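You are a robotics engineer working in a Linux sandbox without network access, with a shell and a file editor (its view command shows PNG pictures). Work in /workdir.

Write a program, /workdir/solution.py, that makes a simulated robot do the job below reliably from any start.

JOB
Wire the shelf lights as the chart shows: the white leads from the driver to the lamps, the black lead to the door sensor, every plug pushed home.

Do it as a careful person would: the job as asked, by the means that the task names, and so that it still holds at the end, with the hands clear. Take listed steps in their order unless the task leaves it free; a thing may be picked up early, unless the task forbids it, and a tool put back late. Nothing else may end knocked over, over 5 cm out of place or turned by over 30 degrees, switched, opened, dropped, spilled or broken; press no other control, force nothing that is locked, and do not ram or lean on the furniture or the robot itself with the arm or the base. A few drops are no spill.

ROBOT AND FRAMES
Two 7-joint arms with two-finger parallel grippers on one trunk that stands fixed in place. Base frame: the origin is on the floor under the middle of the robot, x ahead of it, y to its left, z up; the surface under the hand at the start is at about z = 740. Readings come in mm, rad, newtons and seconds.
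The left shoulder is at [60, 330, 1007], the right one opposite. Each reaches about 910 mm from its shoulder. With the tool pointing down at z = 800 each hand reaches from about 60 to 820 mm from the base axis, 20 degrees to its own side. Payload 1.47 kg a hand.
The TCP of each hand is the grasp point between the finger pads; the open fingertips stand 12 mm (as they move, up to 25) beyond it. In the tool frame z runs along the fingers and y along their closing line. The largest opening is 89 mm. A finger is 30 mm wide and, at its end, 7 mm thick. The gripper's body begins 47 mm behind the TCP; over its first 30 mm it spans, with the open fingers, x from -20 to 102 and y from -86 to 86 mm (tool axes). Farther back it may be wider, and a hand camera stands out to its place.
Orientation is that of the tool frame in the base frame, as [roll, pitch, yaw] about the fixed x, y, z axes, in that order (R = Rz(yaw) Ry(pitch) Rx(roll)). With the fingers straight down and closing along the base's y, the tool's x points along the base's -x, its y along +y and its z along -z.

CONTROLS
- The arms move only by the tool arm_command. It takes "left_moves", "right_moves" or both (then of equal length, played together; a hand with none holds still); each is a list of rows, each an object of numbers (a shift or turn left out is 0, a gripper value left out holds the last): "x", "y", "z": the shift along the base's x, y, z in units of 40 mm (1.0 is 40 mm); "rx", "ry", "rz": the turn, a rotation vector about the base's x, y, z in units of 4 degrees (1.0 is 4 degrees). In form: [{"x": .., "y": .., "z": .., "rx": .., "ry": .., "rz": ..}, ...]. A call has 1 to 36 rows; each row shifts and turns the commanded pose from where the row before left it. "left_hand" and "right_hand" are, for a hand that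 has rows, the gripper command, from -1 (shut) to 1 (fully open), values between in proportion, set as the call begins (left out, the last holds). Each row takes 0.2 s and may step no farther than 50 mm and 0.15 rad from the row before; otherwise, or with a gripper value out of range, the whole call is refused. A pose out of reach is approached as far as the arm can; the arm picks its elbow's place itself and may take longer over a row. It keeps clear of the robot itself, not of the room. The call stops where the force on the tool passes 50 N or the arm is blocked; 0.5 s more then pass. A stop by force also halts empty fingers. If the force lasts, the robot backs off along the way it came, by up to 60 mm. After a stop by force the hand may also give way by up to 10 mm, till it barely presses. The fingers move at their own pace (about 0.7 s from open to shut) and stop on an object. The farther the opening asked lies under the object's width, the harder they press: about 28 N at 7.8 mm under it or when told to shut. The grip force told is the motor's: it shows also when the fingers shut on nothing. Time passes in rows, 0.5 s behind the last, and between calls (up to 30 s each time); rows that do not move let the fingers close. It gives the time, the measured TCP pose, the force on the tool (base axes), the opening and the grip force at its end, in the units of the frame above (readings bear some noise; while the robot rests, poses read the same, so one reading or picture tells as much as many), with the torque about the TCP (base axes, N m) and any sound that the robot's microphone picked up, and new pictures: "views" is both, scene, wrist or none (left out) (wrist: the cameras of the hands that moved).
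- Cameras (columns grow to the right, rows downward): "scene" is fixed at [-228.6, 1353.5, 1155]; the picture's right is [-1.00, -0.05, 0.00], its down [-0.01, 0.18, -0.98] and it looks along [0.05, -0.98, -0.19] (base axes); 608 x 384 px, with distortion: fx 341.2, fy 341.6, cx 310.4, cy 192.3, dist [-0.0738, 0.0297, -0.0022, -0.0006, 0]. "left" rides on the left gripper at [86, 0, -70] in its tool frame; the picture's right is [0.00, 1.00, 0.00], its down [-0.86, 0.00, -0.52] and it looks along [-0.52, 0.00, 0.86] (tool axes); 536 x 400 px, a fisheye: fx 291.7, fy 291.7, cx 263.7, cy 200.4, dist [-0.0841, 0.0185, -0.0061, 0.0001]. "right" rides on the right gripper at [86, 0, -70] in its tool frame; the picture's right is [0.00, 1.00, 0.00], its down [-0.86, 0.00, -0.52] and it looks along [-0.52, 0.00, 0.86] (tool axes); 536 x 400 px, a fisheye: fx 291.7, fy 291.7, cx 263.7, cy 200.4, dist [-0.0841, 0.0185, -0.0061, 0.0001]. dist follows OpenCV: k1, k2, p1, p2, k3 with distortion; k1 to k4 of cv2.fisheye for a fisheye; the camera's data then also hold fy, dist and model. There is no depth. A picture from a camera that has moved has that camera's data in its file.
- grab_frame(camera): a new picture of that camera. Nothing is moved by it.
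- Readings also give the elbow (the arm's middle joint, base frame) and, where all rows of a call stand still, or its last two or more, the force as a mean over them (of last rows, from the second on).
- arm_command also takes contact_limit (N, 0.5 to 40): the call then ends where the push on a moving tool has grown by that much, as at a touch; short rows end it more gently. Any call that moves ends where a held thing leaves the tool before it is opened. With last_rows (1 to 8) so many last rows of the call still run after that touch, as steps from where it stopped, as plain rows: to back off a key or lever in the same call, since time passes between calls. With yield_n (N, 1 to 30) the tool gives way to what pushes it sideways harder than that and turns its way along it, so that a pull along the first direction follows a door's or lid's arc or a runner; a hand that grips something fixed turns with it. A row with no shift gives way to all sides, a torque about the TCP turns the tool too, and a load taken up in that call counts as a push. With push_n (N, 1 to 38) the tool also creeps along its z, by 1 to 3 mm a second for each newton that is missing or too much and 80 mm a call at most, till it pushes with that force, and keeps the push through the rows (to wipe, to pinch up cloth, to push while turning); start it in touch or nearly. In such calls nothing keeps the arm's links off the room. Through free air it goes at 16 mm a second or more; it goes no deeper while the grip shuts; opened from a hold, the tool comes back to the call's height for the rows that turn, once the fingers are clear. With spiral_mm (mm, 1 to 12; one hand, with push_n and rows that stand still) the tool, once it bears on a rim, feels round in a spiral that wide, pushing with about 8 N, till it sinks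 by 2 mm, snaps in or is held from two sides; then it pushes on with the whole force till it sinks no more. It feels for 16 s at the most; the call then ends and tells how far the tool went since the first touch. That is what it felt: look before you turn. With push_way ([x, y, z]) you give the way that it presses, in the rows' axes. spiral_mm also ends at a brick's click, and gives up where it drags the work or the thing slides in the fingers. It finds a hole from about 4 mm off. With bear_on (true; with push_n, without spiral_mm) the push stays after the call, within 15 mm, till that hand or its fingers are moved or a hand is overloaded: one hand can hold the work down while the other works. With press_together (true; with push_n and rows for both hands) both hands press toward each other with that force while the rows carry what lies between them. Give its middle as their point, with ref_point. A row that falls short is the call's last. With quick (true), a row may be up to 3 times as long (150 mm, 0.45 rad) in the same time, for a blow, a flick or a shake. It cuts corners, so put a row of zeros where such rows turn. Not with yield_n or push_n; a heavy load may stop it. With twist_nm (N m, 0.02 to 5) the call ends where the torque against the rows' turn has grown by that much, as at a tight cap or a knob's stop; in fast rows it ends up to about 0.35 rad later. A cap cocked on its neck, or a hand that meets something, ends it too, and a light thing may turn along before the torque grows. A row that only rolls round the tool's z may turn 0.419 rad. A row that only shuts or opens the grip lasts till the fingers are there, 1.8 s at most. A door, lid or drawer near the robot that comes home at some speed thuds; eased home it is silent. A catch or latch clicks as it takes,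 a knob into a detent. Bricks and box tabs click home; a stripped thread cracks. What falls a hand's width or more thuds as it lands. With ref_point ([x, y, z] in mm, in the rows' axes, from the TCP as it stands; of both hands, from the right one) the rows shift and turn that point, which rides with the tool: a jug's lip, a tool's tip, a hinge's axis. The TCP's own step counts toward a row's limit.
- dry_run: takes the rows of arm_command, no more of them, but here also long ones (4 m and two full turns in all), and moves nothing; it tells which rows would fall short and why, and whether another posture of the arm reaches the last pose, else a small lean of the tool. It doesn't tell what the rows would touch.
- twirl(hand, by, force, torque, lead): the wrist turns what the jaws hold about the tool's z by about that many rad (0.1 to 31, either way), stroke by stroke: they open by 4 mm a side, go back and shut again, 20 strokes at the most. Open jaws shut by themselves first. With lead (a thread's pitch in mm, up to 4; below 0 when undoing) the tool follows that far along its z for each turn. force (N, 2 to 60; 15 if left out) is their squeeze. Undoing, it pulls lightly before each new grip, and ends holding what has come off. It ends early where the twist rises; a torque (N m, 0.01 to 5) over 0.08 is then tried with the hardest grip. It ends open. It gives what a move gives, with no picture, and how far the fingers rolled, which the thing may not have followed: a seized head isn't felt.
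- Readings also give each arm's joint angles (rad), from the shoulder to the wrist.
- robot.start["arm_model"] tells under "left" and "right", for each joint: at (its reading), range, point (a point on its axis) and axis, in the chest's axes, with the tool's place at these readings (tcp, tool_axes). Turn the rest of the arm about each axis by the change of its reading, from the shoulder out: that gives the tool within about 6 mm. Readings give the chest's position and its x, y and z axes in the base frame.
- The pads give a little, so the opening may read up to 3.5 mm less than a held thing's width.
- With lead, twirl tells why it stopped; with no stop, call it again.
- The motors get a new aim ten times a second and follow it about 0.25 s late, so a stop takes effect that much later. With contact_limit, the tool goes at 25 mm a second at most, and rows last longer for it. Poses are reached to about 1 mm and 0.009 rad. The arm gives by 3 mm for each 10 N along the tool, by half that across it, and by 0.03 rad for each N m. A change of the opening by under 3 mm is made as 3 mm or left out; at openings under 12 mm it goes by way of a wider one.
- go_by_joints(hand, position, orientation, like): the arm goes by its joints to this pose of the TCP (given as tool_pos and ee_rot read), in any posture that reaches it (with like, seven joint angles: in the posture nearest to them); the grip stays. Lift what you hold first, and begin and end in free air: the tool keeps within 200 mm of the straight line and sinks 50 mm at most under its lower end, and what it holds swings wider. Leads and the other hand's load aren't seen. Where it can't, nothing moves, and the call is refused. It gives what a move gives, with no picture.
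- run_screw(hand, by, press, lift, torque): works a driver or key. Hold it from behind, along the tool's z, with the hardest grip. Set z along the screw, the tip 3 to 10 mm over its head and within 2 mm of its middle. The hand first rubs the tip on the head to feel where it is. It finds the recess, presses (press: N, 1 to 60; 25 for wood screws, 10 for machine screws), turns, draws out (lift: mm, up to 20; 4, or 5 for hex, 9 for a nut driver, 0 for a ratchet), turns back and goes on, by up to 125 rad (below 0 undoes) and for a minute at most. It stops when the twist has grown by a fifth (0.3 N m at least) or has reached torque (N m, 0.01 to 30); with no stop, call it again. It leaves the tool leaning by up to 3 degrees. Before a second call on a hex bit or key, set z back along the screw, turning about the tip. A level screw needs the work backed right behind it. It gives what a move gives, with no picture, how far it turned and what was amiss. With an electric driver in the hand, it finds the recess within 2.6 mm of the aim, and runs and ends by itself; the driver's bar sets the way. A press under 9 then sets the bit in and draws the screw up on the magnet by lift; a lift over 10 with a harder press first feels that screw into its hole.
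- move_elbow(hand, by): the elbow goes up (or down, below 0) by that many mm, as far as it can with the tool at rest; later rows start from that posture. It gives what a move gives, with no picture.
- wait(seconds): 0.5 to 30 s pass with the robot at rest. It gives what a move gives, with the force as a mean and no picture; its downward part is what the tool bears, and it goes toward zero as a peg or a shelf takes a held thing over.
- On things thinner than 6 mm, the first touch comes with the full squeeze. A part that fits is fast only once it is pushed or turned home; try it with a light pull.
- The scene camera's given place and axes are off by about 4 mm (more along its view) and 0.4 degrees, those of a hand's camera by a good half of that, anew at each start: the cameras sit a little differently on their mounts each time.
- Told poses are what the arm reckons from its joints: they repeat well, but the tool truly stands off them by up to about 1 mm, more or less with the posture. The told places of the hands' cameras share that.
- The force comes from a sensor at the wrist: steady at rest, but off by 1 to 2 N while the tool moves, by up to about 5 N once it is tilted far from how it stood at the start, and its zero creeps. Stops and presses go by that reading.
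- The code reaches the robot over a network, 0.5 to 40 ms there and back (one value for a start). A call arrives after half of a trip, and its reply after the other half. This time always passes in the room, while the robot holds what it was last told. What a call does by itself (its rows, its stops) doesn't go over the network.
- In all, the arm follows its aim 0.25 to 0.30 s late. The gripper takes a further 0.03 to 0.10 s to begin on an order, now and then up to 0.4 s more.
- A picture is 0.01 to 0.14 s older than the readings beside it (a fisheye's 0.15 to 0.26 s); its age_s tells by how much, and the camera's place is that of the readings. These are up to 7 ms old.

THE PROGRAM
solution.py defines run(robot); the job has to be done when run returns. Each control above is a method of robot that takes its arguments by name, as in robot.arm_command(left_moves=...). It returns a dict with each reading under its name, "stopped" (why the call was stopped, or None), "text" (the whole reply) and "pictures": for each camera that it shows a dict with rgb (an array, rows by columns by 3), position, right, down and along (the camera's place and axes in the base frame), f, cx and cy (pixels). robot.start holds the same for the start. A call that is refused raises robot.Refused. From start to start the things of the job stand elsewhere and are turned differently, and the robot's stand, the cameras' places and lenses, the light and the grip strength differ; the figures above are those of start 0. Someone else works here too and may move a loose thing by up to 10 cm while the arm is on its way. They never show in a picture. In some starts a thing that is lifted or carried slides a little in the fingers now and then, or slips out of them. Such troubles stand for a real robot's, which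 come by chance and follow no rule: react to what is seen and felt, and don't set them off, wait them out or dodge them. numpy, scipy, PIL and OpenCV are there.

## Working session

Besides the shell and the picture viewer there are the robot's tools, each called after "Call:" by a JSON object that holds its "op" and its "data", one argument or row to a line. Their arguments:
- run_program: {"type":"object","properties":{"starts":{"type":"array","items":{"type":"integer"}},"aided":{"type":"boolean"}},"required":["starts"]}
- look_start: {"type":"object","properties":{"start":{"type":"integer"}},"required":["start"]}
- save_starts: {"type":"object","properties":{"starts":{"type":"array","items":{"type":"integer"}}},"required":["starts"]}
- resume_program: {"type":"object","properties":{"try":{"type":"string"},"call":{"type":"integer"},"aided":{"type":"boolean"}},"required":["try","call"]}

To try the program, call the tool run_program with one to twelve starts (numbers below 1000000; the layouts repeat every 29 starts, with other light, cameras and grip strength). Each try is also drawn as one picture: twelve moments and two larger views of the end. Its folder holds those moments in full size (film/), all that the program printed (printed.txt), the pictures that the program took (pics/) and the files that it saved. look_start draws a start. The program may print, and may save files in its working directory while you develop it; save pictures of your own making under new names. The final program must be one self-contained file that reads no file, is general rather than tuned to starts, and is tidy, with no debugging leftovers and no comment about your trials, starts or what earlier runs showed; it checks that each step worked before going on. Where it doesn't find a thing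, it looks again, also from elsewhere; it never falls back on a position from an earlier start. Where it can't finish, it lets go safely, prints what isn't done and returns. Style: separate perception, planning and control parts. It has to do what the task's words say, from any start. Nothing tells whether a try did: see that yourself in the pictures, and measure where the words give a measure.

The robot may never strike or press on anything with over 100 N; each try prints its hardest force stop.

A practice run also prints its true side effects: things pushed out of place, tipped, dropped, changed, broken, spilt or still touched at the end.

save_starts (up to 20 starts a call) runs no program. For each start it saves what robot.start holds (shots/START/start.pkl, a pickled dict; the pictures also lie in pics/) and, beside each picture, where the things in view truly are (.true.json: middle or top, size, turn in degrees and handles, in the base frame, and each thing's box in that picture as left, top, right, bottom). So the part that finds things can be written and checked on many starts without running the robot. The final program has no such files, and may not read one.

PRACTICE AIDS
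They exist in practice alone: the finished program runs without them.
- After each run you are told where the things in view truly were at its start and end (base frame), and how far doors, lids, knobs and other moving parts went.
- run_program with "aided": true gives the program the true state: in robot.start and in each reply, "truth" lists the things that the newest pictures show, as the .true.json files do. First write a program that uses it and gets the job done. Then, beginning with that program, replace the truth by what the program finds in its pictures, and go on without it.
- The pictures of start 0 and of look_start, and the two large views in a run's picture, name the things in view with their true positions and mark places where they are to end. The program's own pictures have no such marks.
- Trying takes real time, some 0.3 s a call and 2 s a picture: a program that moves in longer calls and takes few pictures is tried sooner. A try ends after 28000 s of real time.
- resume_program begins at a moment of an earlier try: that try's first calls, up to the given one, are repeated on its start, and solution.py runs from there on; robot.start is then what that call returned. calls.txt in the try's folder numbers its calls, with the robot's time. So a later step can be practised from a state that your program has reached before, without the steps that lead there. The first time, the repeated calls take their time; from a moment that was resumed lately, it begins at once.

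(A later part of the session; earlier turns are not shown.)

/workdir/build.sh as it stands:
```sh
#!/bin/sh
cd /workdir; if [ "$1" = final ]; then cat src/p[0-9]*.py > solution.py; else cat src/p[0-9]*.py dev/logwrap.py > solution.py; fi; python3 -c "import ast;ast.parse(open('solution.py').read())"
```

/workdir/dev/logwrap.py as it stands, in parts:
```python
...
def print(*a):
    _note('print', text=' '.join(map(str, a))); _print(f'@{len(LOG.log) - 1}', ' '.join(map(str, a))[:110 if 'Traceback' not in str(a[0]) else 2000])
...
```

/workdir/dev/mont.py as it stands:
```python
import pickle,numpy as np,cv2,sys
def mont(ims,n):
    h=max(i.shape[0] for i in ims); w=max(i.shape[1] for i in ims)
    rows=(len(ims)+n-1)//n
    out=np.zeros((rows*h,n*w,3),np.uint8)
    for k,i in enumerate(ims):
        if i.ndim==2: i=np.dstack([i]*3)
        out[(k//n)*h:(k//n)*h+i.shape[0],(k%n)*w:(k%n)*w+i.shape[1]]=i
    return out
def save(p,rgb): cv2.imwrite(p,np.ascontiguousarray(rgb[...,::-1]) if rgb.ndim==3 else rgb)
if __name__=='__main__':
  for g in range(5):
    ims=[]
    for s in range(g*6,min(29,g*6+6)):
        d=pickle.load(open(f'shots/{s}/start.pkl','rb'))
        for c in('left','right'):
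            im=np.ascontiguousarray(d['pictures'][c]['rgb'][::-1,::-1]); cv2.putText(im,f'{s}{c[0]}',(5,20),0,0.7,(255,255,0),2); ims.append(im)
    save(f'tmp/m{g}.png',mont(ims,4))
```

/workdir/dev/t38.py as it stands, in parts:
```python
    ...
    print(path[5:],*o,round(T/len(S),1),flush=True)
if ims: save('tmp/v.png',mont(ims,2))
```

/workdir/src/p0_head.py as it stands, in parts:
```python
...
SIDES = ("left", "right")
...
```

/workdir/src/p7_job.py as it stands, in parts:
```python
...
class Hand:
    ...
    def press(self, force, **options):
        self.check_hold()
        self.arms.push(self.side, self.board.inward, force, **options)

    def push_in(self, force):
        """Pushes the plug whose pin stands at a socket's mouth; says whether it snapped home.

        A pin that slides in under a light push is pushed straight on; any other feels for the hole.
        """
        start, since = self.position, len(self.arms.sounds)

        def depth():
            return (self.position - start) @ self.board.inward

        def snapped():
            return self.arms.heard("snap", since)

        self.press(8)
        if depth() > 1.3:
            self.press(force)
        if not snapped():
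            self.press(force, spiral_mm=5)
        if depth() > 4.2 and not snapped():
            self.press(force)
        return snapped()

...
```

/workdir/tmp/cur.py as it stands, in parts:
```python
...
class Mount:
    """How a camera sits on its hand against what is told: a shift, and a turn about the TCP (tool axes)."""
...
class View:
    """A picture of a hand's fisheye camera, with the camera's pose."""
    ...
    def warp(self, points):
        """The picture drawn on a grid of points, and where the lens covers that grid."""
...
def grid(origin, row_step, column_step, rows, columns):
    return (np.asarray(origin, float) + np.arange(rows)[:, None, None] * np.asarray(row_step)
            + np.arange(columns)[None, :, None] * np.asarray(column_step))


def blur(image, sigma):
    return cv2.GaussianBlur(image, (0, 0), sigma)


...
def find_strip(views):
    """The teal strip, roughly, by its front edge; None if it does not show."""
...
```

Call:
{"op": "run_program", "data": {
  "starts": [117,149,181,211,242,272,303,338,369,399,429,462]
}}

```text
start 117: the program ran to its end; ended at 314 s after 138 calls; force stops 0; side effects: none; picture: runs/020_start117/film.png
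truly, at the start (base frame, mm): white lead middle [315.0, -99.0, 743.0]; white lead plug middle [426.0, -22.0, 746.0], turned -82.0 degrees; white lead plug middle [443.0, -141.0, 746.0], turned -82.0 degrees; white lead middle [270.0, 178.0, 742.0]; white lead plug middle [381.0, 255.0, 746.0], turned -82.0 degrees; white lead plug middle [397.0, 137.0, 746.0], turned -81.0 degrees; white lead middle [345.0, 143.0, 743.0]; white lead plug middle [477.0, 172.0, 746.0], turned -104.0 degrees; white lead plug middle [447.0, 55.0, 746.0], turned -104.0 degrees; black lead middle [359.0, -296.0, 743.0]; black lead plug middle [470.0, -217.0, 746.0], turned -80.0 degrees; black lead plug middle [490.0, -335.0, 746.0], turned -80.0 degrees
truly, at the end (base frame, mm): white lead middle [433.0, -56.0, 760.0]; white lead plug middle [536.0, 75.0, 783.0], turned -90.0 degrees; white lead plug middle [536.0, -190.0, 783.0], turned -90.0 degrees; white lead middle [425.0, 81.0, 760.0]; white lead plug middle [536.0, 190.0, 783.0], turned -90.0 degrees; white lead plug middle [536.0, -25.0, 783.0], turned -90.0 degrees; white lead middle [438.0, 167.0, 759.0]; white lead plug middle [536.0, 310.0, 783.0], turned -90.0 degrees; white lead plug middle [536.0, 25.0, 783.0], turned -90.0 degrees; black lead middle [428.0, -192.0, 760.0]; black lead plug middle [538.0, -75.0, 783.0], turned -90.0 degrees; black lead plug middle [538.0, -310.0, 783.0], turned -90.0 degrees
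All leads are wired as the chart shows, and every plug is home.

start 149: the program ran to its end; ended at 325 s after 137 calls; force stops 0; side effects: none; picture: runs/020_start149/film.png
truly, at the start (base frame, mm): white lead middle [329.0, -137.0, 743.0]; white lead plug middle [446.0, -70.0, 746.0], turned -86.0 degrees; white lead plug middle [453.0, -189.0, 746.0], turned -86.0 degrees; white lead middle [319.0, 274.0, 743.0]; white lead plug middle [428.0, 353.0, 746.0], turned -81.0 degrees; white lead plug middle [448.0, 235.0, 746.0], turned -81.0 degrees; white lead middle [281.0, 52.0, 743.0]; white lead plug middle [415.0, 54.0, 746.0], turned -116.0 degrees; white lead plug middle [363.0, -54.0, 746.0], turned -116.0 degrees; black lead middle [278.0, -317.0, 743.0]; black lead plug middle [390.0, -237.0, 746.0], turned -80.0 degrees; black lead plug middle [409.0, -356.0, 746.0], turned -80.0 degrees; wiring chart middle [714.0, 41.0, 873.0], turned -89.0 degrees
truly, at the end (base frame, mm): white lead middle [383.0, -106.0, 760.0]; white lead plug middle [486.0, 25.0, 783.0], turned -90.0 degrees; white lead plug middle [486.0, -240.0, 783.0], turned -90.0 degrees; white lead middle [386.0, 116.0, 765.0]; white lead plug middle [486.0, 260.0, 783.0], turned -90.0 degrees; white lead plug middle [486.0, -25.0, 783.0], turned -90.0 degrees; white lead middle [375.0, 33.0, 759.0]; white lead plug middle [486.0, 140.0, 783.0], turned -90.0 degrees; white lead plug middle [486.0, -75.0, 783.0], turned -90.0 degrees; black lead middle [378.0, -241.0, 760.0]; black lead plug middle [488.0, -125.0, 783.0], turned -90.0 degrees; black lead plug middle [488.0, -360.0, 783.0], turned -90.0 degrees; wiring chart middle [714.0, 41.0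, 873.0], turned -89.0 degrees
All leads are wired as the chart shows, and every plug is home.

start 181: the program ran to its end; ended at 293 s after 127 calls; force stops 0; side effects: none; picture: runs/020_start181/film.png
truly, at the start (base frame, mm): white lead middle [344.0, -11.0, 743.0]; white lead plug middle [478.0, 1.0, 746.0], turned -111.0 degrees; white lead plug middle [435.0, -111.0, 746.0], turned -111.0 degrees; white lead middle [278.0, 278.0, 742.0]; white lead plug middle [409.0, 306.0, 746.0], turned -104.0 degrees; white lead plug middle [380.0, 191.0, 746.0], turned -104.0 degrees; white lead middle [281.0, 74.0, 743.0]; white lead plug middle [415.0, 94.0, 746.0], turned -108.0 degrees; white lead plug middle [376.0, -19.0, 746.0], turned -108.0 degrees; black lead middle [337.0, -178.0, 743.0]; black lead plug middle [471.0, -206.0, 746.0], turned -128.0 degrees; black lead plug middle [398.0, -301.0, 746.0], turned -128.0 degrees; wiring chart middle [764.0, -22.0, 873.0], turned -91.0 degrees
truly, at the end (base frame, mm): white lead middle [433.0, -6.0, 760.0]; white lead plug middle [536.0, 125.0, 783.0], turned -90.0 degrees; white lead plug middle [536.0, -140.0, 783.0], turned -90.0 degrees; white lead middle [438.0, 218.0, 761.0]; white lead plug middle [536.0, 360.0, 783.0], turned -90.0 degrees; white lead plug middle [536.0, 75.0, 783.0], turned -90.0 degrees; white lead middle [425.0, 132.0, 761.0]; white lead plug middle [536.0, 240.0, 783.0], turned -90.0 degrees; white lead plug middle [536.0, 25.0, 783.0], turned -90.0 degrees; black lead middle [428.0, -141.0, 760.0]; black lead plug middle [538.0, -25.0, 783.0], turned -90.0 degrees; black lead plug middle [538.0, -260.0, 783.0], turned -90.0 degrees; wiring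 chart middle [764.0, -22.0, 873.0], turned -91.0 degrees
All leads are wired as the chart shows, and every plug is home.

start 211: the program ran to its end; ended at 317 s after 138 calls; force stops 0; side effects: none; picture: runs/020_start211/film.png
truly, at the start (base frame, mm): white lead middle [281.0, -103.0, 743.0]; white lead plug middle [401.0, -41.0, 746.0], turned -88.0 degrees; white lead plug middle [403.0, -160.0, 746.0], turned -89.0 degrees; white lead middle [368.0, 170.0, 743.0]; white lead plug middle [495.0, 216.0, 746.0], turned -97.0 degrees; white lead plug middle [481.0, 96.0, 746.0], turned -97.0 degrees; white lead middle [335.0, -54.0, 743.0]; white lead plug middle [433.0, 37.0, 746.0], turned -74.0 degrees; white lead plug middle [468.0, -77.0, 746.0], turned -74.0 degrees; black lead middle [327.0, -297.0, 743.0]; black lead plug middle [450.0, -239.0, 746.0], turned -91.0 degrees; black lead plug middle [449.0, -359.0, 746.0], turned -91.0 degrees
truly, at the end (base frame, mm): white lead middle [432.0, -156.0, 764.0]; white lead plug middle [536.0, -25.0, 783.0], turned -90.0 degrees; white lead plug middle [536.0, -290.0, 783.0], turned -90.0 degrees; white lead middle [436.0, 67.0, 763.0]; white lead plug middle [536.0, 210.0, 783.0], turned -90.0 degrees; white lead plug middle [536.0, -75.0, 782.0], turned -90.0 degrees; white lead middle [425.0, -22.0, 759.0]; white lead plug middle [536.0, 90.0, 783.0], turned -90.0 degrees; white lead plug middle [536.0, -125.0, 783.0], turned -90.0 degrees; black lead middle [428.0, -291.0, 759.0]; black lead plug middle [538.0, -175.0, 783.0], turned -89.0 degrees; black lead plug middle [538.0, -410.0, 783.0], turned -90.0 degrees; wiring chart middle [785.0, -63.0, 873.0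], turned -92.0 degrees
All leads are wired as the chart shows, and every plug is home.

start 242: the program ran to its end; ended at 318 s after 136 calls; force stops 0; side effects: none; picture: runs/020_start242/film.png
truly, at the start (base frame, mm): white lead middle [404.0, -72.0, 743.0]; white lead plug middle [539.0, -75.0, 746.0], turned -118.0 degrees; white lead plug middle [483.0, -181.0, 746.0], turned -118.0 degrees; white lead middle [406.0, 283.0, 743.0]; white lead plug middle [491.0, 388.0, 746.0], turned -65.0 degrees; white lead plug middle [541.0, 279.0, 746.0], turned -65.0 degrees; white lead middle [361.0, -8.0, 743.0]; white lead plug middle [489.0, 35.0, 746.0], turned -98.0 degrees; white lead plug middle [472.0, -84.0, 746.0], turned -99.0 degrees; black lead middle [312.0, -216.0, 741.0]; black lead plug middle [415.0, -126.0, 747.0], turned -77.0 degrees; black lead plug middle [445.0, -244.0, 746.0], turned -76.0 degrees
truly, at the end (base frame, mm): white lead middle [483.0, -58.0, 761.0]; white lead plug middle [586.0, 75.0, 783.0], turned -90.0 degrees; white lead plug middle [585.0, -190.0, 783.0], turned -90.0 degrees; white lead middle [486.0, 166.0, 765.0]; white lead plug middle [586.0, 310.0, 783.0], turned -90.0 degrees; white lead plug middle [586.0, 25.0, 783.0], turned -90.0 degrees; white lead middle [475.0, 84.0, 759.0]; white lead plug middle [586.0, 190.0, 783.0], turned -90.0 degrees; white lead plug middle [586.0, -25.0, 783.0], turned -90.0 degrees; black lead middle [478.0, -191.0, 760.0]; black lead plug middle [588.0, -75.0, 783.0], turned -90.0 degrees; black lead plug middle [588.0, -310.0, 783.0], turned -90.0 degrees
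All leads are wired as the chart shows, and every plug is home.

start 272: the program ran to its end; ended at 323 s after 145 calls; force stops 0; side effects: none; picture: runs/020_start272/film.png
truly, at the start (base frame, mm): white lead middle [275.0, -215.0, 743.0]; white lead plug middle [346.0, -100.0, 746.0], turned -58.0 degrees; white lead plug middle [409.0, -202.0, 746.0], turned -58.0 degrees; white lead middle [316.0, 253.0, 743.0]; white lead plug middle [451.0, 262.0, 746.0], turned -112.0 degrees; white lead plug middle [405.0, 152.0, 746.0], turned -112.0 degrees; white lead middle [296.0, -89.0, 743.0]; white lead plug middle [408.0, -14.0, 746.0], turned -83.0 degrees; white lead plug middle [423.0, -133.0, 746.0], turned -82.0 degrees; black lead middle [248.0, -299.0, 744.0]; black lead plug middle [384.0, -306.0, 747.0], turned -119.0 degrees; black lead plug middle [327.0, -411.0, 746.0], turned -117.0 degrees; wiring chart middle [761.0, 57.0, 873.0], turned -85.0 degrees
truly, at the end (base frame, mm): white lead middle [375.0, 34.0, 760.0]; white lead plug middle [486.0, 140.0, 783.0], turned -90.0 degrees; white lead plug middle [486.0, -75.0, 783.0], turned -90.0 degrees; white lead middle [387.0, 118.0, 761.0]; white lead plug middle [486.0, 260.0, 783.0], turned -90.0 degrees; white lead plug middle [486.0, -25.0, 783.0], turned -91.0 degrees; white lead middle [383.0, -108.0, 760.0]; white lead plug middle [486.0, 25.0, 783.0], turned -90.0 degrees; white lead plug middle [486.0, -240.0, 783.0], turned -90.0 degrees; black lead middle [378.0, -243.0, 760.0]; black lead plug middle [488.0, -125.0, 783.0], turned -90.0 degrees; black lead plug middle [488.0, -360.0, 783.0], turned -90.0 degrees; wiring chart middle [761.0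, 57.0, 873.0], turned -85.0 degrees
All leads are wired as the chart shows, and every plug is home.

start 303: the program ran to its end; ended at 307 s after 138 calls; force stops 0; side effects: none; picture: runs/020_start303/film.png
truly, at the start (base frame, mm): white lead middle [268.0, -78.0, 743.0]; white lead plug middle [358.0, 23.0, 746.0], turned -68.0 degrees; white lead plug middle [403.0, -89.0, 746.0], turned -68.0 degrees; white lead middle [300.0, 327.0, 743.0]; white lead plug middle [434.0, 309.0, 746.0], turned -124.0 degrees; white lead plug middle [367.0, 209.0, 746.0], turned -124.0 degrees; white lead middle [323.0, 34.0, 743.0]; white lead plug middle [436.0, 108.0, 746.0], turned -83.0 degrees; white lead plug middle [450.0, -11.0, 746.0], turned -83.0 degrees; black lead middle [313.0, -266.0, 743.0]; black lead plug middle [429.0, -193.0, 746.0], turned -84.0 degrees; black lead plug middle [442.0, -312.0, 746.0], turned -84.0 degrees; wiring chart middle [732.0, -69.0, 873.0], turned -84.0 degrees
truly, at the end (base frame, mm): white lead middle [383.0, -108.0, 761.0]; white lead plug middle [486.0, 25.0, 783.0], turned -90.0 degrees; white lead plug middle [486.0, -240.0, 783.0], turned -90.0 degrees; white lead middle [386.0, 117.0, 764.0]; white lead plug middle [486.0, 260.0, 783.0], turned -90.0 degrees; white lead plug middle [486.0, -25.0, 783.0], turned -90.0 degrees; white lead middle [375.0, 32.0, 760.0]; white lead plug middle [486.0, 140.0, 783.0], turned -90.0 degrees; white lead plug middle [486.0, -75.0, 783.0], turned -90.0 degrees; black lead middle [378.0, -240.0, 759.0]; black lead plug middle [488.0, -125.0, 783.0], turned -90.0 degrees; black lead plug middle [488.0, -360.0, 783.0], turned -90.0 degrees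; wiring chart middle [732.0, -69.0, 873.0], turned -84.0 degrees
All leads are wired as the chart shows, and every plug is home.

start 338: the program ran to its end; ended at 315 s after 137 calls; force stops 0; side effects: none; picture: runs/020_start338/film.png
truly, at the start (base frame, mm): white lead middle [317.0, 9.0, 743.0]; white lead plug middle [451.0, 18.0, 746.0], turned -113.0 degrees; white lead plug middle [405.0, -93.0, 746.0], turned -113.0 degrees; white lead middle [361.0, 252.0, 743.0]; white lead plug middle [436.0, 364.0, 746.0], turned -60.0 degrees; white lead plug middle [495.0, 259.0, 746.0], turned -60.0 degrees; white lead middle [341.0, 161.0, 744.0]; white lead plug middle [463.0, 216.0, 747.0], turned -91.0 degrees; white lead plug middle [462.0, 96.0, 746.0], turned -94.0 degrees; black lead middle [338.0, -217.0, 743.0]; black lead plug middle [472.0, -195.0, 746.0], turned -107.0 degrees; black lead plug middle [438.0, -310.0, 746.0], turned -107.0 degrees
truly, at the end (base frame, mm): white lead middle [433.0, -6.0, 760.0]; white lead plug middle [536.0, 125.0, 783.0], turned -90.0 degrees; white lead plug middle [536.0, -140.0, 783.0], turned -90.0 degrees; white lead middle [437.0, 216.0, 764.0]; white lead plug middle [536.0, 360.0, 783.0], turned -90.0 degrees; white lead plug middle [536.0, 75.0, 783.0], turned -90.0 degrees; white lead middle [425.0, 129.0, 758.0]; white lead plug middle [536.0, 240.0, 783.0], turned -90.0 degrees; white lead plug middle [536.0, 25.0, 783.0], turned -90.0 degrees; black lead middle [428.0, -142.0, 760.0]; black lead plug middle [538.0, -25.0, 783.0], turned -90.0 degrees; black lead plug middle [538.0, -260.0, 783.0], turned -90.0 degrees; wiring chart middle [797.0, 131.0, 873.0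], turned -94.0 degrees
All leads are wired as the chart shows, and every plug is home.

start 369: the program ran to its end; ended at 298 s after 127 calls; force stops 0; side effects: none; picture: runs/020_start369/film.png
truly, at the start (base frame, mm): white lead middle [345.0, -60.0, 743.0]; white lead plug middle [478.0, -40.0, 746.0], turned -108.0 degrees; white lead plug middle [441.0, -154.0, 746.0], turned -108.0 degrees; white lead middle [302.0, 285.0, 743.0]; white lead plug middle [437.0, 312.0, 746.0], turned -106.0 degrees; white lead plug middle [392.0, 178.0, 746.0], turned -113.0 degrees; white lead middle [348.0, 181.0, 743.0]; white lead plug middle [480.0, 177.0, 746.0], turned -115.0 degrees; white lead plug middle [441.0, 106.0, 746.0], turned -96.0 degrees; black lead middle [330.0, -314.0, 743.0]; black lead plug middle [462.0, -277.0, 746.0], turned -100.0 degrees; black lead plug middle [441.0, -395.0, 746.0], turned -100.0 degrees; wiring chart middle [806.0, -129.0, 873.0], turned -95.0 degrees
truly, at the end (base frame, mm): white lead middle [434.0, -57.0, 760.0]; white lead plug middle [535.0, 75.0, 784.0], turned -90.0 degrees; white lead plug middle [536.0, -190.0, 783.0], turned -90.0 degrees; white lead middle [438.0, 166.0, 761.0]; white lead plug middle [536.0, 310.0, 783.0], turned -90.0 degrees; white lead plug middle [536.0, 25.0, 783.0], turned -90.0 degrees; white lead middle [425.0, 82.0, 760.0]; white lead plug middle [536.0, 190.0, 783.0], turned -90.0 degrees; white lead plug middle [536.0, -25.0, 783.0], turned -90.0 degrees; black lead middle [428.0, -191.0, 760.0]; black lead plug middle [538.0, -75.0, 783.0], turned -90.0 degrees; black lead plug middle [538.0, -310.0, 783.0], turned -90.0 degrees
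All leads are wired as the chart shows, and every plug is home.

start 399: the program ran to its end; ended at 336 s after 148 calls; force stops 0; side effects: none; picture: runs/020_start399/film.png
truly, at the start (base frame, mm): white lead middle [347.0, -162.0, 743.0]; white lead plug middle [431.0, -57.0, 746.0], turned -65.0 degrees; white lead plug middle [482.0, -166.0, 746.0], turned -65.0 degrees; white lead middle [309.0, 199.0, 743.0]; white lead plug middle [423.0, 290.0, 746.0], turned -76.0 degrees; white lead plug middle [426.0, 171.0, 747.0], turned -66.0 degrees; white lead middle [330.0, 75.0, 744.0]; white lead plug middle [462.0, 106.0, 746.0], turned -98.0 degrees; white lead plug middle [433.0, -9.0, 746.0], turned -105.0 degrees; black lead middle [332.0, -340.0, 743.0]; black lead plug middle [439.0, -255.0, 746.0], turned -78.0 degrees; black lead plug middle [465.0, -372.0, 746.0], turned -78.0 degrees
truly, at the end (base frame, mm): white lead middle [433.0, -106.0, 759.0]; white lead plug middle [536.0, 25.0, 783.0], turned -90.0 degrees; white lead plug middle [536.0, -240.0, 783.0], turned -90.0 degrees; white lead middle [438.0, 116.0, 760.0]; white lead plug middle [536.0, 260.0, 783.0], turned -90.0 degrees; white lead plug middle [536.0, -25.0, 783.0], turned -90.0 degrees; white lead middle [425.0, 32.0, 760.0]; white lead plug middle [536.0, 140.0, 783.0], turned -90.0 degrees; white lead plug middle [536.0, -75.0, 783.0], turned -90.0 degrees; black lead middle [428.0, -241.0, 760.0]; black lead plug middle [538.0, -125.0, 783.0], turned -90.0 degrees; black lead plug middle [538.0, -360.0, 783.0], turned -90.0 degrees; wiring chart middle [788.0, 22.0, 873.0], turned -83.0 degrees
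All leads are wired as the chart shows, and every plug is home.

start 429: the program ran to its end; ended at 309 s after 138 calls; force stops 0; side effects: none; picture: runs/020_start429/film.png
truly, at the start (base frame, mm): white lead middle [243.0, -79.0, 742.0]; white lead plug middle [343.0, 11.0, 746.0], turned -75.0 degrees; white lead plug middle [375.0, -104.0, 746.0], turned -75.0 degrees; white lead middle [307.0, 311.0, 743.0]; white lead plug middle [442.0, 312.0, 746.0], turned -116.0 degrees; white lead plug middle [389.0, 204.0, 746.0], turned -116.0 degrees; white lead middle [321.0, -7.0, 744.0]; white lead plug middle [426.0, 80.0, 746.0], turned -78.0 degrees; white lead plug middle [452.0, -38.0, 746.0], turned -78.0 degrees; black lead middle [308.0, -196.0, 743.0]; black lead plug middle [440.0, -158.0, 746.0], turned -100.0 degrees; black lead plug middle [419.0, -276.0, 746.0], turned -100.0 degrees; wiring chart middle [746.0, 2.0, 873.0], turned -86.0 degrees
truly, at the end (base frame, mm): white lead middle [375.0, 83.0, 760.0]; white lead plug middle [486.0, 190.0, 783.0], turned -90.0 degrees; white lead plug middle [486.0, -25.0, 783.0], turned -90.0 degrees; white lead middle [388.0, 167.0, 760.0]; white lead plug middle [486.0, 310.0, 783.0], turned -90.0 degrees; white lead plug middle [486.0, 25.0, 783.0], turned -90.0 degrees; white lead middle [383.0, -57.0, 760.0]; white lead plug middle [486.0, 75.0, 783.0], turned -90.0 degrees; white lead plug middle [486.0, -190.0, 783.0], turned -90.0 degrees; black lead middle [378.0, -190.0, 760.0]; black lead plug middle [488.0, -75.0, 783.0], turned -90.0 degrees; black lead plug middle [488.0, -310.0, 783.0], turned -90.0 degrees; wiring chart middle [746.0, 2.0, 873.0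], turned -86.0 degrees
All leads are wired as the chart shows, and every plug is home.

start 462: the program ran to its end; ended at 303 s after 138 calls; force stops 0; side effects: none; picture: runs/020_start462/film.png
truly, at the start (base frame, mm): white lead middle [262.0, -115.0, 743.0]; white lead plug middle [393.0, -84.0, 746.0], turned -103.0 degrees; white lead plug middle [365.0, -201.0, 746.0], turned -103.0 degrees; white lead middle [282.0, 219.0, 743.0]; white lead plug middle [405.0, 273.0, 746.0], turned -93.0 degrees; white lead plug middle [399.0, 154.0, 746.0], turned -93.0 degrees; white lead middle [328.0, 7.0, 743.0]; white lead plug middle [446.0, 72.0, 746.0], turned -88.0 degrees; white lead plug middle [451.0, -48.0, 746.0], turned -88.0 degrees; black lead middle [245.0, -245.0, 742.0]; black lead plug middle [382.0, -248.0, 746.0], turned -117.0 degrees; black lead plug middle [328.0, -355.0, 746.0], turned -117.0 degrees; wiring chart middle [741.0, 21.0, 873.0], turned -98.0 degrees
truly, at the end (base frame, mm): white lead middle [383.0, -105.0, 760.0]; white lead plug middle [486.0, 25.0, 783.0], turned -90.0 degrees; white lead plug middle [486.0, -240.0, 783.0], turned -90.0 degrees; white lead middle [386.0, 118.0, 765.0]; white lead plug middle [486.0, 260.0, 783.0], turned -90.0 degrees; white lead plug middle [486.0, -25.0, 783.0], turned -90.0 degrees; white lead middle [375.0, 31.0, 759.0]; white lead plug middle [486.0, 140.0, 783.0], turned -90.0 degrees; white lead plug middle [486.0, -75.0, 783.0], turned -90.0 degrees; black lead middle [378.0, -241.0, 760.0]; black lead plug middle [488.0, -125.0, 783.0], turned -90.0 degrees; black lead plug middle [488.0, -360.0, 783.0], turned -90.0 degrees; wiring chart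 middle [741.0, 21.0, 873.0], turned -98.0 degrees
All leads are wired as the chart shows, and every plug is home.
```

```bash
cd /workdir; cat > dev/t39.py <<'E'
import sys,pickle,numpy as np
for path in sys.argv[1:]:
    try: log=pickle.load(open(path+'/log.pkl','rb')); notes=pickle.load(open(path+'/notes.pkl','rb'))
    except Exception: continue
    b=[k for _,t,k in notes if t=='board']
    if not b: continue
    S=b[0]['sockets']; face=round(np.mean([p[0] for p in S.values()])/50)*50; last={}; o=[]
    for i,(t,r) in enumerate(log):
        if 'survey' not in t: continue
        for x in r.get('truth',[]):
            if 'plug' in x['name'] and x['centre'][2]>778:
                n=min(S,key=lambda n:abs(S[n][1]-x['centre'][1])); d=face-(14 if 'white' in x['name'] else 12)-x['centre'][0]
                if d<8 and last.get(n,0)!=d: o.append(f"@{i} {n} {last.get(n,'new')}->{d:.0f}")
                last[n]=d
    if last: print(path[5:],'; '.join(o))
E
python3 dev/t39.py runs/01[5789]* runs/00* runs/01[012]* | cut -c1-200 | head -50
```

```text
015_start0 @73 C new->1; @105 A new->1
015_start12 @78 1 new->1; @130 A new->1
015_start3 @86 1 new->1; @175 2 new->1; @189 3 0.0->1
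015_start4 @70 1 new->1; @126 A new->1
015_start8 
015_start9 
017_start1 @31 2 new->2
017_start10 @30 B new->2; @168 A 0.0->1
017_start19 
017_start21 
017_start22 @285 3 0.0->2
017_start7 
018_start1 @70 C new->1; @207 C 1.0->0
018_start19 
018_start22 @59 3 new->1
018_start7 @30 A new->2; @77 2 new->1; @158 C 0.0->1; @197 A 2.0->0
019_start10 
019_start19 
019_start21 
019_start22 
```

```bash
cd /workdir && export OMP_NUM_THREADS=1; python3 dev/steps.py runs/015_start0 runs/015_start4 | cut -c1-150; ./build.sh
```

```text
== runs/015_start0
@7 d0.6 l [67,106]-11° >B c0.3 !FAULT aim B n2/1.0 z766 w12.8 | t28.5 p28.1(1s,1°) S18.4(14s,2°) *snap 
@21 d0.6 r [96,-62]-0° >1 c0.5 !FAULT pitchup 1 n3/1.0 z768 w12.8 | t28.9 p28.4(1s,1°) S14.7(9s,2°) p14.7(2s,2°) p14.7(2s,2°) | t19.4 
@46 d0.6 r [90,-11]-27° >3 c0.3 n4/1.0 z766 w12.8 | t28.8 p27.4(1s,1°) S19.9(4s,3°) *snap 
@60 d0.7 r [91,-173]-46° >C c0.3 !FAULT slide C n3/1.0 z769 w12.8 | t23.1 p22.9(1s,0°) S14.2(3s,1°) *snap 
@74 d0.6 r [57,66]25° >1 c0.2 !FAULT half 1 n4/1.0 z766 w12.8 | t30.7 p28.7(1s,1°) p26.6(1s,1°) p21.3(2s,1°) *snap 
@92 d0.6 l [154,369]23° >A c0.5 n3/0.9 z766 w12.8 | t27.1 p24.5(1s,1°) S18.5(8s,3°) *snap 
@106 d0.7 l [101,255]32° >2 c0.8 n3/1.0 z766 w12.8 | t28.6 p26.6(1s,1°) S23.2(17s,1°) p19.2(2s,2°) *snap 
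@122 d0.6 r [97,-245]-24° >SW c0.8 n3/1.0 z766 w12.8 | t32.7 p29.3(1s,1°) p19.2(2s,1°) *snap 
@137 d0.6 r [145,-348]-59° >SENSOR c0.5 n3/0.9 z766 w12.8 | t30.3 p25.6(1s,-0°) p18.2(2s,1°) *snap 
@152 d0.3 !All leads are wired as the chart shows, and every plug is home. 
== runs/015_start4
@7 d0.6 r [118,-188]9° >[140,-220] c0.2 n1/1.0 z766 w12.9 
@17 d0.6 l [88,107]-25° >B c0.4 !FAULT pitchup B n2/1.0 z768 w12.9 | t28.3 p27.6(1s,1°) S14.8(7s,0°) p14.7(2s,0°) p14.7(2s,0°) | t21.1 
@42 d0.6 l [66,141]-21° >B c0.3 n2/1.0 z767 w12.9 | t30.1 p27.1(1s,1°) p19.3(2s,1°) *snap 
@57 d0.6 r [58,-20]3° >1 c0.4 !FAULT slide 1 n3/1.0 z769 w12.9 | t23.5 p23.4(1s,1°) S14.4(4s,1°) *snap 
@71 d0.6 r [137,-0]-46° >3 c0.4 !FAULT slideback 3 n2/1.0 z768 w12.9 | t36.1 p36.1(1s,0°) S24.5(4s,5°) *snap 
@85 d0.6 r [49,-135]-28° >C c0.2 n2/1.1 z766 w12.9 | t30.9 p28.1(1s,1°) S19.9(3s,3°) *snap 
@99 d0.6 l [56,284]9° >2 c2.5 !FAULT aim 2 n2/1.0 z766 w12.9 | t30.2 p29.7(1s,1°) S20.1(14s,1°) *snap 
@113 d0.6 l [83,365]68° >A c0.3 n3/1.0 z766 w12.9 | t30.7 p28.5(1s,0°) S19.9(4s,3°) *snap 
@127 d0.6 r [158,-223]8° >SW c0.7 n2/1.0 z766 w12.9 | t32.0 p27.7(1s,1°) p20.1(2s,2°) *snap 
@142 d0.5 r [94,-300]-32° >SENSOR c0.3 n1/1.0 z766 w12.9 | t31.2 p27.7(1s,0°) p20.1(2s,1°) *snap 
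@157 d0.4 !All leads are wired as the chart shows, and every plug is home. 
```

Call:
{"op": "run_program", "data": {
  "starts": [242,369],
  "aided": true
}}

```text
start 242: the program ran to its end; ended at 331 s after 137 calls; force stops 0; side effects: none; picture: runs/021_start242/film.png
truly, at the start (base frame, mm): white lead middle [404.0, -72.0, 743.0]; white lead plug middle [539.0, -75.0, 746.0], turned -118.0 degrees; white lead plug middle [483.0, -181.0, 746.0], turned -118.0 degrees; white lead middle [406.0, 283.0, 743.0]; white lead plug middle [491.0, 388.0, 746.0], turned -65.0 degrees; white lead plug middle [541.0, 279.0, 746.0], turned -65.0 degrees; white lead middle [361.0, -8.0, 743.0]; white lead plug middle [489.0, 35.0, 746.0], turned -98.0 degrees; white lead plug middle [472.0, -84.0, 746.0], turned -99.0 degrees; black lead middle [312.0, -216.0, 741.0]; black lead plug middle [415.0, -126.0, 747.0], turned -77.0 degrees; black lead plug middle [445.0, -244.0, 746.0], turned -76.0 degrees
truly, at the end (base frame, mm): white lead middle [483.0, -58.0, 760.0]; white lead plug middle [586.0, 75.0, 783.0], turned -90.0 degrees; white lead plug middle [586.0, -190.0, 783.0], turned -90.0 degrees; white lead middle [486.0, 166.0, 765.0]; white lead plug middle [586.0, 310.0, 783.0], turned -90.0 degrees; white lead plug middle [586.0, 25.0, 783.0], turned -90.0 degrees; white lead middle [475.0, 84.0, 759.0]; white lead plug middle [586.0, 190.0, 783.0], turned -90.0 degrees; white lead plug middle [586.0, -25.0, 783.0], turned -90.0 degrees; black lead middle [478.0, -191.0, 760.0]; black lead plug middle [588.0, -75.0, 783.0], turned -90.0 degrees; black lead plug middle [588.0, -310.0, 783.0], turned -90.0 degrees
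@137 All leads are wired as the chart shows, and every plug is home.

start 369: the program ran to its end; ended at 291 s after 128 calls; force stops 0; side effects: none; picture: runs/021_start369/film.png
truly, at the start (base frame, mm): white lead middle [345.0, -60.0, 743.0]; white lead plug middle [478.0, -40.0, 746.0], turned -108.0 degrees; white lead plug middle [441.0, -154.0, 746.0], turned -108.0 degrees; white lead middle [302.0, 285.0, 743.0]; white lead plug middle [437.0, 312.0, 746.0], turned -106.0 degrees; white lead plug middle [392.0, 178.0, 746.0], turned -113.0 degrees; white lead middle [348.0, 181.0, 743.0]; white lead plug middle [480.0, 177.0, 746.0], turned -115.0 degrees; white lead plug middle [441.0, 106.0, 746.0], turned -96.0 degrees; black lead middle [330.0, -314.0, 743.0]; black lead plug middle [462.0, -277.0, 746.0], turned -100.0 degrees; black lead plug middle [441.0, -395.0, 746.0], turned -100.0 degrees; wiring chart middle [806.0, -129.0, 873.0], turned -95.0 degrees
truly, at the end (base frame, mm): white lead middle [433.0, -57.0, 759.0]; white lead plug middle [536.0, 75.0, 783.0], turned -90.0 degrees; white lead plug middle [536.0, -190.0, 783.0], turned -90.0 degrees; white lead middle [438.0, 166.0, 760.0]; white lead plug middle [536.0, 310.0, 783.0], turned -90.0 degrees; white lead plug middle [536.0, 25.0, 783.0], turned -90.0 degrees; white lead middle [425.0, 82.0, 760.0]; white lead plug middle [536.0, 190.0, 783.0], turned -90.0 degrees; white lead plug middle [536.0, -25.0, 783.0], turned -90.0 degrees; black lead middle [428.0, -191.0, 760.0]; black lead plug middle [538.0, -75.0, 783.0], turned -90.0 degrees; black lead plug middle [538.0, -310.0, 783.0], turned -90.0 degrees
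@128 All leads are wired as the chart shows, and every plug is home.
```

```bash
cd /workdir && cp dev/final_020.py solution.py; export OMP_NUM_THREADS=1; python3 dev/t39.py runs/021*; python3 dev/steps.py runs/021* | cut -c1-150
```

```text
021_start242 
021_start369 
== runs/021_start242
@8 d0.6 l [115,37]-8° >B c0.6 n2/1.0 z766 w13.0 | t30.6 p28.2(1s,0°) p20.5(2s,1°) *snap 
@23 d0.6 l [65,-71]-29° >1 c0.5 n2/1.0 z766 w13.0 | t29.0 p27.8(1s,1°) S19.9(4s,3°) *snap 
@37 d0.6 r [127,-79]-56° >3 c0.4 n2/1.0 z766 w13.0 | t29.2 p26.0(1s,0°) p19.7(2s,1°) *snap 
@52 d0.6 r [124,-180]-22° >C c0.4 n2/1.0 z766 w13.0 | t28.1 p26.7(1s,0°) p19.0(2s,1°) *snap 
@67 d0.6 r [178,-148]4° ~5>[179,-148] c0.3 z765 w2.9 
@76 d0.6 l [63,278]25° >2 c2.4 n2/1.0 z766 w13.0 | t29.8 p27.1(1s,0°) p20.7(2s,1°) *snap 
@91 d0.6 l [116,359]72° >A c0.4 n2/1.0 z765 w13.0 | t28.7 p27.4(1s,0°) S24.2(17s,0°) p19.6(2s,1°) *snap 
@107 d0.6 r [198,-155]4° >SW c0.7 n2/1.0 z766 w13.0 | t30.7 p26.7(1s,0°) p19.5(2s,1°) *snap 
@122 d0.5 r [153,-244]-34° >SENSOR c0.5 n2/1.0 z766 w13.0 | t33.5 p30.4(1s,0°) p19.9(2s,1°) *snap 
@137 d0.4 !All leads are wired as the chart shows, and every plug is home. 
== runs/021_start369
@8 d0.6 r [113,-152]-17° >C c0.4 n2/1.0 z766 w12.7 | t29.6 p27.6(1s,1°) p20.1(2s,1°) *snap 
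@23 d0.7 l [74,-39]3° >1 c0.4 n2/1.0 z766 w12.7 | t28.9 p27.3(1s,1°) p19.6(2s,2°) *snap 
@38 d0.7 l [162,180]-23° >2 c0.8 n2/1.0 z766 w12.7 | t29.5 p26.6(1s,0°) p18.9(2s,1°) *snap 
@53 d0.6 r [114,107]-6° >3 c0.6 n1/1.0 z766 w12.7 | t29.2 p27.5(1s,0°) p20.2(2s,1°) *snap 
@68 d0.6 l [119,268]63° >A c0.4 n2/0.9 z766 w12.7 | t29.2 p27.1(1s,1°) p20.5(2s,1°) *snap 
@83 d0.6 l [57,185]23° >B c0.2 n2/1.1 z766 w12.7 | t28.7 p26.9(1s,0°) p19.4(2s,2°) *snap 
@98 d0.6 r [94,-275]-10° >SW c1.4 n2/1.0 z766 w12.7 | t32.9 p30.4(1s,1°) p19.8(2s,1°) *snap 
@113 d0.7 r [113,-382]-63° >SENSOR c0.4 n3/0.9 z767 w12.7 | t35.1 p31.7(1s,0°) p20.6(2s,1°) *snap 
@128 d0.4 !All leads are wired as the chart shows, and every plug is home. 
```

```bash
cd /workdir && python3 - <<'E'
import pickle,glob,numpy as np
F={'p':[],'S':[]}
for p in sorted(glob.glob('runs/01[469]*')+glob.glob('runs/021*')):
    log=pickle.load(open(p+'/log.pkl','rb'))
    for i,(t,r) in enumerate(log):
        if 'push' in t and 'snap' in (r.get('heard') or ''):
            h=t.split()[0]; F['S' if r['stopped'] or r['clock']-log[i-1][1]['clock']>2.6 else 'p'].append(-r[h+'_wrist_force'][0])
for k,v in F.items(): print(k,len(v),np.percentile(v,[0,2,10,50,90,100]).round(1))
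E
python3 - <<'E'
def sub(p, *pairs):
    s=open(p).read()
    for a,b in pairs:
        assert s.count(a)==1,(p,a,s.count(a))
        s=s.replace(a,b)
    open(p,'w').write(s)
sub('/workdir/src/p7_job.py',('''            self.press(force, spiral_mm=5)
        if depth() > 4.2 and not snapped():
            self.press(force)
''','''            self.press(force, spiral_mm=5)
            if snapped() or depth() > 4.2:
                self.press(force)
'''),('''any other feels for the hole.
''','''any other feels for the hole first.
'''))
E
```

```text
p 137 [19.5 20.3 21.  21.9 22.9 26.1]
S 72 [-0.5 -0.2  0.2  1.3  2.   2.6]
```

```bash
cd /workdir && ls shots | tr '\n' ' '
```

```text
0 1 10 11 12 13 14 15 16 17 18 19 2 20 21 22 23 24 25 26 27 28 3 4 5 6 7 8 9 
```

Call:
{"op": "save_starts", "data": {
  "starts": [500,501,502,503,504,505,506,507,508,509,510,511,512,513,514,515,516,517,518,519]
}}

```text
shots/500: start.pkl, pics/000_scene.true.json, pics/000_right.true.json, pics/000_left.true.json
shots/501: start.pkl, pics/000_scene.true.json, pics/000_right.true.json, pics/000_left.true.json
shots/502: start.pkl, pics/000_scene.true.json, pics/000_right.true.json, pics/000_left.true.json
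shots/503: start.pkl, pics/000_scene.true.json, pics/000_right.true.json, pics/000_left.true.json
shots/504: start.pkl, pics/000_scene.true.json, pics/000_right.true.json, pics/000_left.true.json
shots/505: start.pkl, pics/000_scene.true.json, pics/000_right.true.json, pics/000_left.true.json
shots/506: start.pkl, pics/000_scene.true.json, pics/000_right.true.json, pics/000_left.true.json
shots/507: start.pkl, pics/000_scene.true.json, pics/000_right.true.json, pics/000_left.true.json
shots/508: start.pkl, pics/000_scene.true.json, pics/000_right.true.json, pics/000_left.true.json
shots/509: start.pkl, pics/000_scene.true.json, pics/000_right.true.json, pics/000_left.true.json
shots/510: start.pkl, pics/000_scene.true.json, pics/000_right.true.json, pics/000_left.true.json
shots/511: start.pkl, pics/000_scene.true.json, pics/000_right.true.json, pics/000_left.true.json
shots/512: start.pkl, pics/000_scene.true.json, pics/000_right.true.json, pics/000_left.true.json
shots/513: start.pkl, pics/000_scene.true.json, pics/000_right.true.json, pics/000_left.true.json
shots/514: start.pkl, pics/000_scene.true.json, pics/000_right.true.json, pics/000_left.true.json
shots/515: start.pkl, pics/000_scene.true.json, pics/000_right.true.json, pics/000_left.true.json
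shots/516: start.pkl, pics/000_scene.true.json, pics/000_right.true.json, pics/000_left.true.json
shots/517: start.pkl, pics/000_scene.true.json, pics/000_right.true.json, pics/000_left.true.json
shots/518: start.pkl, pics/000_scene.true.json, pics/000_right.true.json, pics/000_left.true.json
shots/519: start.pkl, pics/000_scene.true.json, pics/000_right.true.json, pics/000_left.true.json
```

Call:
{"op": "save_starts", "data": {
  "starts": [520,521,522,523,524,525,526,527,528,529,530,531,532,533,534,535,536,537,538,539]
}}

```text
shots/520: start.pkl, pics/000_scene.true.json, pics/000_right.true.json, pics/000_left.true.json
shots/521: start.pkl, pics/000_scene.true.json, pics/000_right.true.json, pics/000_left.true.json
shots/522: start.pkl, pics/000_scene.true.json, pics/000_right.true.json, pics/000_left.true.json
shots/523: start.pkl, pics/000_scene.true.json, pics/000_right.true.json, pics/000_left.true.json
shots/524: start.pkl, pics/000_scene.true.json, pics/000_right.true.json, pics/000_left.true.json
shots/525: start.pkl, pics/000_scene.true.json, pics/000_right.true.json, pics/000_left.true.json
shots/526: start.pkl, pics/000_scene.true.json, pics/000_right.true.json, pics/000_left.true.json
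shots/527: start.pkl, pics/000_scene.true.json, pics/000_right.true.json, pics/000_left.true.json
shots/528: start.pkl, pics/000_scene.true.json, pics/000_right.true.json, pics/000_left.true.json
shots/529: start.pkl, pics/000_scene.true.json, pics/000_right.true.json, pics/000_left.true.json
shots/530: start.pkl, pics/000_scene.true.json, pics/000_right.true.json, pics/000_left.true.json
shots/531: start.pkl, pics/000_scene.true.json, pics/000_right.true.json, pics/000_left.true.json
shots/532: start.pkl, pics/000_scene.true.json, pics/000_right.true.json, pics/000_left.true.json
shots/533: start.pkl, pics/000_scene.true.json, pics/000_right.true.json, pics/000_left.true.json
shots/534: start.pkl, pics/000_scene.true.json, pics/000_right.true.json, pics/000_left.true.json
shots/535: start.pkl, pics/000_scene.true.json, pics/000_right.true.json, pics/000_left.true.json
shots/536: start.pkl, pics/000_scene.true.json, pics/000_right.true.json, pics/000_left.true.json
shots/537: start.pkl, pics/000_scene.true.json, pics/000_right.true.json, pics/000_left.true.json
shots/538: start.pkl, pics/000_scene.true.json, pics/000_right.true.json, pics/000_left.true.json
shots/539: start.pkl, pics/000_scene.true.json, pics/000_right.true.json, pics/000_left.true.json
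```

Call:
{"op": "save_starts", "data": {
  "starts": [540,541,542,543,544,545,546,547,548,549,550,551,552,553,554,555,556,557,558,559]
}}

```text
shots/540: start.pkl, pics/000_scene.true.json, pics/000_right.true.json, pics/000_left.true.json
shots/541: start.pkl, pics/000_scene.true.json, pics/000_right.true.json, pics/000_left.true.json
shots/542: start.pkl, pics/000_scene.true.json, pics/000_right.true.json, pics/000_left.true.json
shots/543: start.pkl, pics/000_scene.true.json, pics/000_right.true.json, pics/000_left.true.json
shots/544: start.pkl, pics/000_scene.true.json, pics/000_right.true.json, pics/000_left.true.json
shots/545: start.pkl, pics/000_scene.true.json, pics/000_right.true.json, pics/000_left.true.json
shots/546: start.pkl, pics/000_scene.true.json, pics/000_right.true.json, pics/000_left.true.json
shots/547: start.pkl, pics/000_scene.true.json, pics/000_right.true.json, pics/000_left.true.json
shots/548: start.pkl, pics/000_scene.true.json, pics/000_right.true.json, pics/000_left.true.json
shots/549: start.pkl, pics/000_scene.true.json, pics/000_right.true.json, pics/000_left.true.json
shots/550: start.pkl, pics/000_scene.true.json, pics/000_right.true.json, pics/000_left.true.json
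shots/551: start.pkl, pics/000_scene.true.json, pics/000_right.true.json, pics/000_left.true.json
shots/552: start.pkl, pics/000_scene.true.json, pics/000_right.true.json, pics/000_left.true.json
shots/553: start.pkl, pics/000_scene.true.json, pics/000_right.true.json, pics/000_left.true.json
shots/554: start.pkl, pics/000_scene.true.json, pics/000_right.true.json, pics/000_left.true.json
shots/555: start.pkl, pics/000_scene.true.json, pics/000_right.true.json, pics/000_left.true.json
shots/556: start.pkl, pics/000_scene.true.json, pics/000_right.true.json, pics/000_left.true.json
shots/557: start.pkl, pics/000_scene.true.json, pics/000_right.true.json, pics/000_left.true.json
shots/558: start.pkl, pics/000_scene.true.json, pics/000_right.true.json, pics/000_left.true.json
shots/559: start.pkl, pics/000_scene.true.json, pics/000_right.true.json, pics/000_left.true.json
```

Call:
{"op": "save_starts", "data": {
  "starts": [560,561,562,563,564,565,566,567,568,569,570,571,572,573,574,575,576,577,578,579]
}}

```text
shots/560: start.pkl, pics/000_scene.true.json, pics/000_right.true.json, pics/000_left.true.json
shots/561: start.pkl, pics/000_scene.true.json, pics/000_right.true.json, pics/000_left.true.json
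shots/562: start.pkl, pics/000_scene.true.json, pics/000_right.true.json, pics/000_left.true.json
shots/563: start.pkl, pics/000_scene.true.json, pics/000_right.true.json, pics/000_left.true.json
shots/564: start.pkl, pics/000_scene.true.json, pics/000_right.true.json, pics/000_left.true.json
shots/565: start.pkl, pics/000_scene.true.json, pics/000_right.true.json, pics/000_left.true.json
shots/566: start.pkl, pics/000_scene.true.json, pics/000_right.true.json, pics/000_left.true.json
shots/567: start.pkl, pics/000_scene.true.json, pics/000_right.true.json, pics/000_left.true.json
shots/568: start.pkl, pics/000_scene.true.json, pics/000_right.true.json, pics/000_left.true.json
shots/569: start.pkl, pics/000_scene.true.json, pics/000_right.true.json, pics/000_left.true.json
shots/570: start.pkl, pics/000_scene.true.json, pics/000_right.true.json, pics/000_left.true.json
shots/571: start.pkl, pics/000_scene.true.json, pics/000_right.true.json, pics/000_left.true.json
shots/572: start.pkl, pics/000_scene.true.json, pics/000_right.true.json, pics/000_left.true.json
shots/573: start.pkl, pics/000_scene.true.json, pics/000_right.true.json, pics/000_left.true.json
shots/574: start.pkl, pics/000_scene.true.json, pics/000_right.true.json, pics/000_left.true.json
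shots/575: start.pkl, pics/000_scene.true.json, pics/000_right.true.json, pics/000_left.true.json
shots/576: start.pkl, pics/000_scene.true.json, pics/000_right.true.json, pics/000_left.true.json
shots/577: start.pkl, pics/000_scene.true.json, pics/000_right.true.json, pics/000_left.true.json
shots/578: start.pkl, pics/000_scene.true.json, pics/000_right.true.json, pics/000_left.true.json
shots/579: start.pkl, pics/000_scene.true.json, pics/000_right.true.json, pics/000_left.true.json
```

Call:
{"op": "save_starts", "data": {
  "starts": [580,581,582,583,584,585,586,587,588,589,590,591,592,593,594,595,596,597,598,599]
}}

```text
shots/580: start.pkl, pics/000_scene.true.json, pics/000_right.true.json, pics/000_left.true.json
shots/581: start.pkl, pics/000_scene.true.json, pics/000_right.true.json, pics/000_left.true.json
shots/582: start.pkl, pics/000_scene.true.json, pics/000_right.true.json, pics/000_left.true.json
shots/583: start.pkl, pics/000_scene.true.json, pics/000_right.true.json, pics/000_left.true.json
shots/584: start.pkl, pics/000_scene.true.json, pics/000_right.true.json, pics/000_left.true.json
shots/585: start.pkl, pics/000_scene.true.json, pics/000_right.true.json, pics/000_left.true.json
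shots/586: start.pkl, pics/000_scene.true.json, pics/000_right.true.json, pics/000_left.true.json
shots/587: start.pkl, pics/000_scene.true.json, pics/000_right.true.json, pics/000_left.true.json
shots/588: start.pkl, pics/000_scene.true.json, pics/000_right.true.json, pics/000_left.true.json
shots/589: start.pkl, pics/000_scene.true.json, pics/000_right.true.json, pics/000_left.true.json
shots/590: start.pkl, pics/000_scene.true.json, pics/000_right.true.json, pics/000_left.true.json
shots/591: start.pkl, pics/000_scene.true.json, pics/000_right.true.json, pics/000_left.true.json
shots/592: start.pkl, pics/000_scene.true.json, pics/000_right.true.json, pics/000_left.true.json
shots/593: start.pkl, pics/000_scene.true.json, pics/000_right.true.json, pics/000_left.true.json
shots/594: start.pkl, pics/000_scene.true.json, pics/000_right.true.json, pics/000_left.true.json
shots/595: start.pkl, pics/000_scene.true.json, pics/000_right.true.json, pics/000_left.true.json
shots/596: start.pkl, pics/000_scene.true.json, pics/000_right.true.json, pics/000_left.true.json
shots/597: start.pkl, pics/000_scene.true.json, pics/000_right.true.json, pics/000_left.true.json
shots/598: start.pkl, pics/000_scene.true.json, pics/000_right.true.json, pics/000_left.true.json
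shots/599: start.pkl, pics/000_scene.true.json, pics/000_right.true.json, pics/000_left.true.json
```

```bash
cd /workdir && cat > dev/t40.py <<'E'
exec(open('/workdir/dev/data.py').read())
rows=[]
for s in range(500,600):
    st=pickle.load(open(f'shots/{s}/start.pkl','rb')); V=[View(st['pictures'][h],Mount()) for h in SIDES]
    strip=find_strip(V); r=dict(s=s,strip=strip is not None); vals=[]
    for v in V:
        rgb,ins=v.warp(grid((250,-500,740),(2,0,0),(0,2,0),110,500))
        w=ins&(rgb[...,0]>1.1*rgb[...,2])
        m=np.median(rgb[w],0) if w.sum()>500 else np.full(3,np.nan)
        g=v.rgb.astype(np.float32).mean(2); hp=g-blur(g,1.2)
        sharp=np.percentile(np.abs(blur(g,.7)-blur(g,1.5)),99.5)/np.percentile(np.abs(blur(g,2)-blur(g,4)),99.5)
        vals.append([m.mean(),m[0]/m[2],np.median(np.abs(hp))/m.mean()*100,sharp])
    r['v']=np.array(vals); rows.append(r)
print('no strip',[r['s'] for r in rows if not r['strip']])
for k,n in enumerate(['bright','r/b','noise','sharp']):
    lo=sorted(rows,key=lambda r:np.nanmin(r['v'][:,k]))[:4]; hi=sorted(rows,key=lambda r:-np.nanmax(r['v'][:,k]))[:4]
    print(n,'lo',[(r['s'],round(float(np.nanmin(r['v'][:,k])),2)) for r in lo],'hi',[(r['s'],round(float(np.nanmax(r['v'][:,k])),2)) for r in hi])
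E
export OMP_NUM_THREADS=1; python3 dev/t40.py
```

```text
no strip [535, 551]
bright lo [(505, 4.0), (553, 90.33), (592, 96.67), (551, 97.0)] hi [(501, 229.0), (589, 165.67), (510, 163.0), (532, 159.67)]
r/b lo [(501, 1.3), (586, 1.33), (548, 1.39), (526, 1.42)] hi [(505, 3.5), (572, 2.13), (545, 1.98), (542, 1.87)]
noise lo [(501, 0.41), (532, 0.43), (597, 0.46), (575, 0.46)] hi [(505, 29.33), (502, 1.53), (540, 1.48), (573, 1.47)]
sharp lo [(537, 0.6), (524, 0.62), (575, 0.62), (522, 0.65)] hi [(505, 1.24), (543, 1.18), (569, 1.16), (548, 1.12)]
```

```bash
cd /workdir && python3 - <<'E'
import sys,pickle; sys.path.insert(0,'dev')
from mont import *
ims=[]
for s in (505,501,553,572,586,535,551,537):
    st=pickle.load(open(f'shots/{s}/start.pkl','rb'))
    for h in ('left','right'):
        im=np.ascontiguousarray(cv2.resize(st['pictures'][h]['rgb'],None,fx=.62,fy=.62,interpolation=cv2.INTER_AREA)); cv2.putText(im,f'{s} {h}',(3,14),0,.5,(255,255,0),1); ims.append(im)
save('tmp/v.png',mont(ims,4))
E
```

```text
(no output)
```

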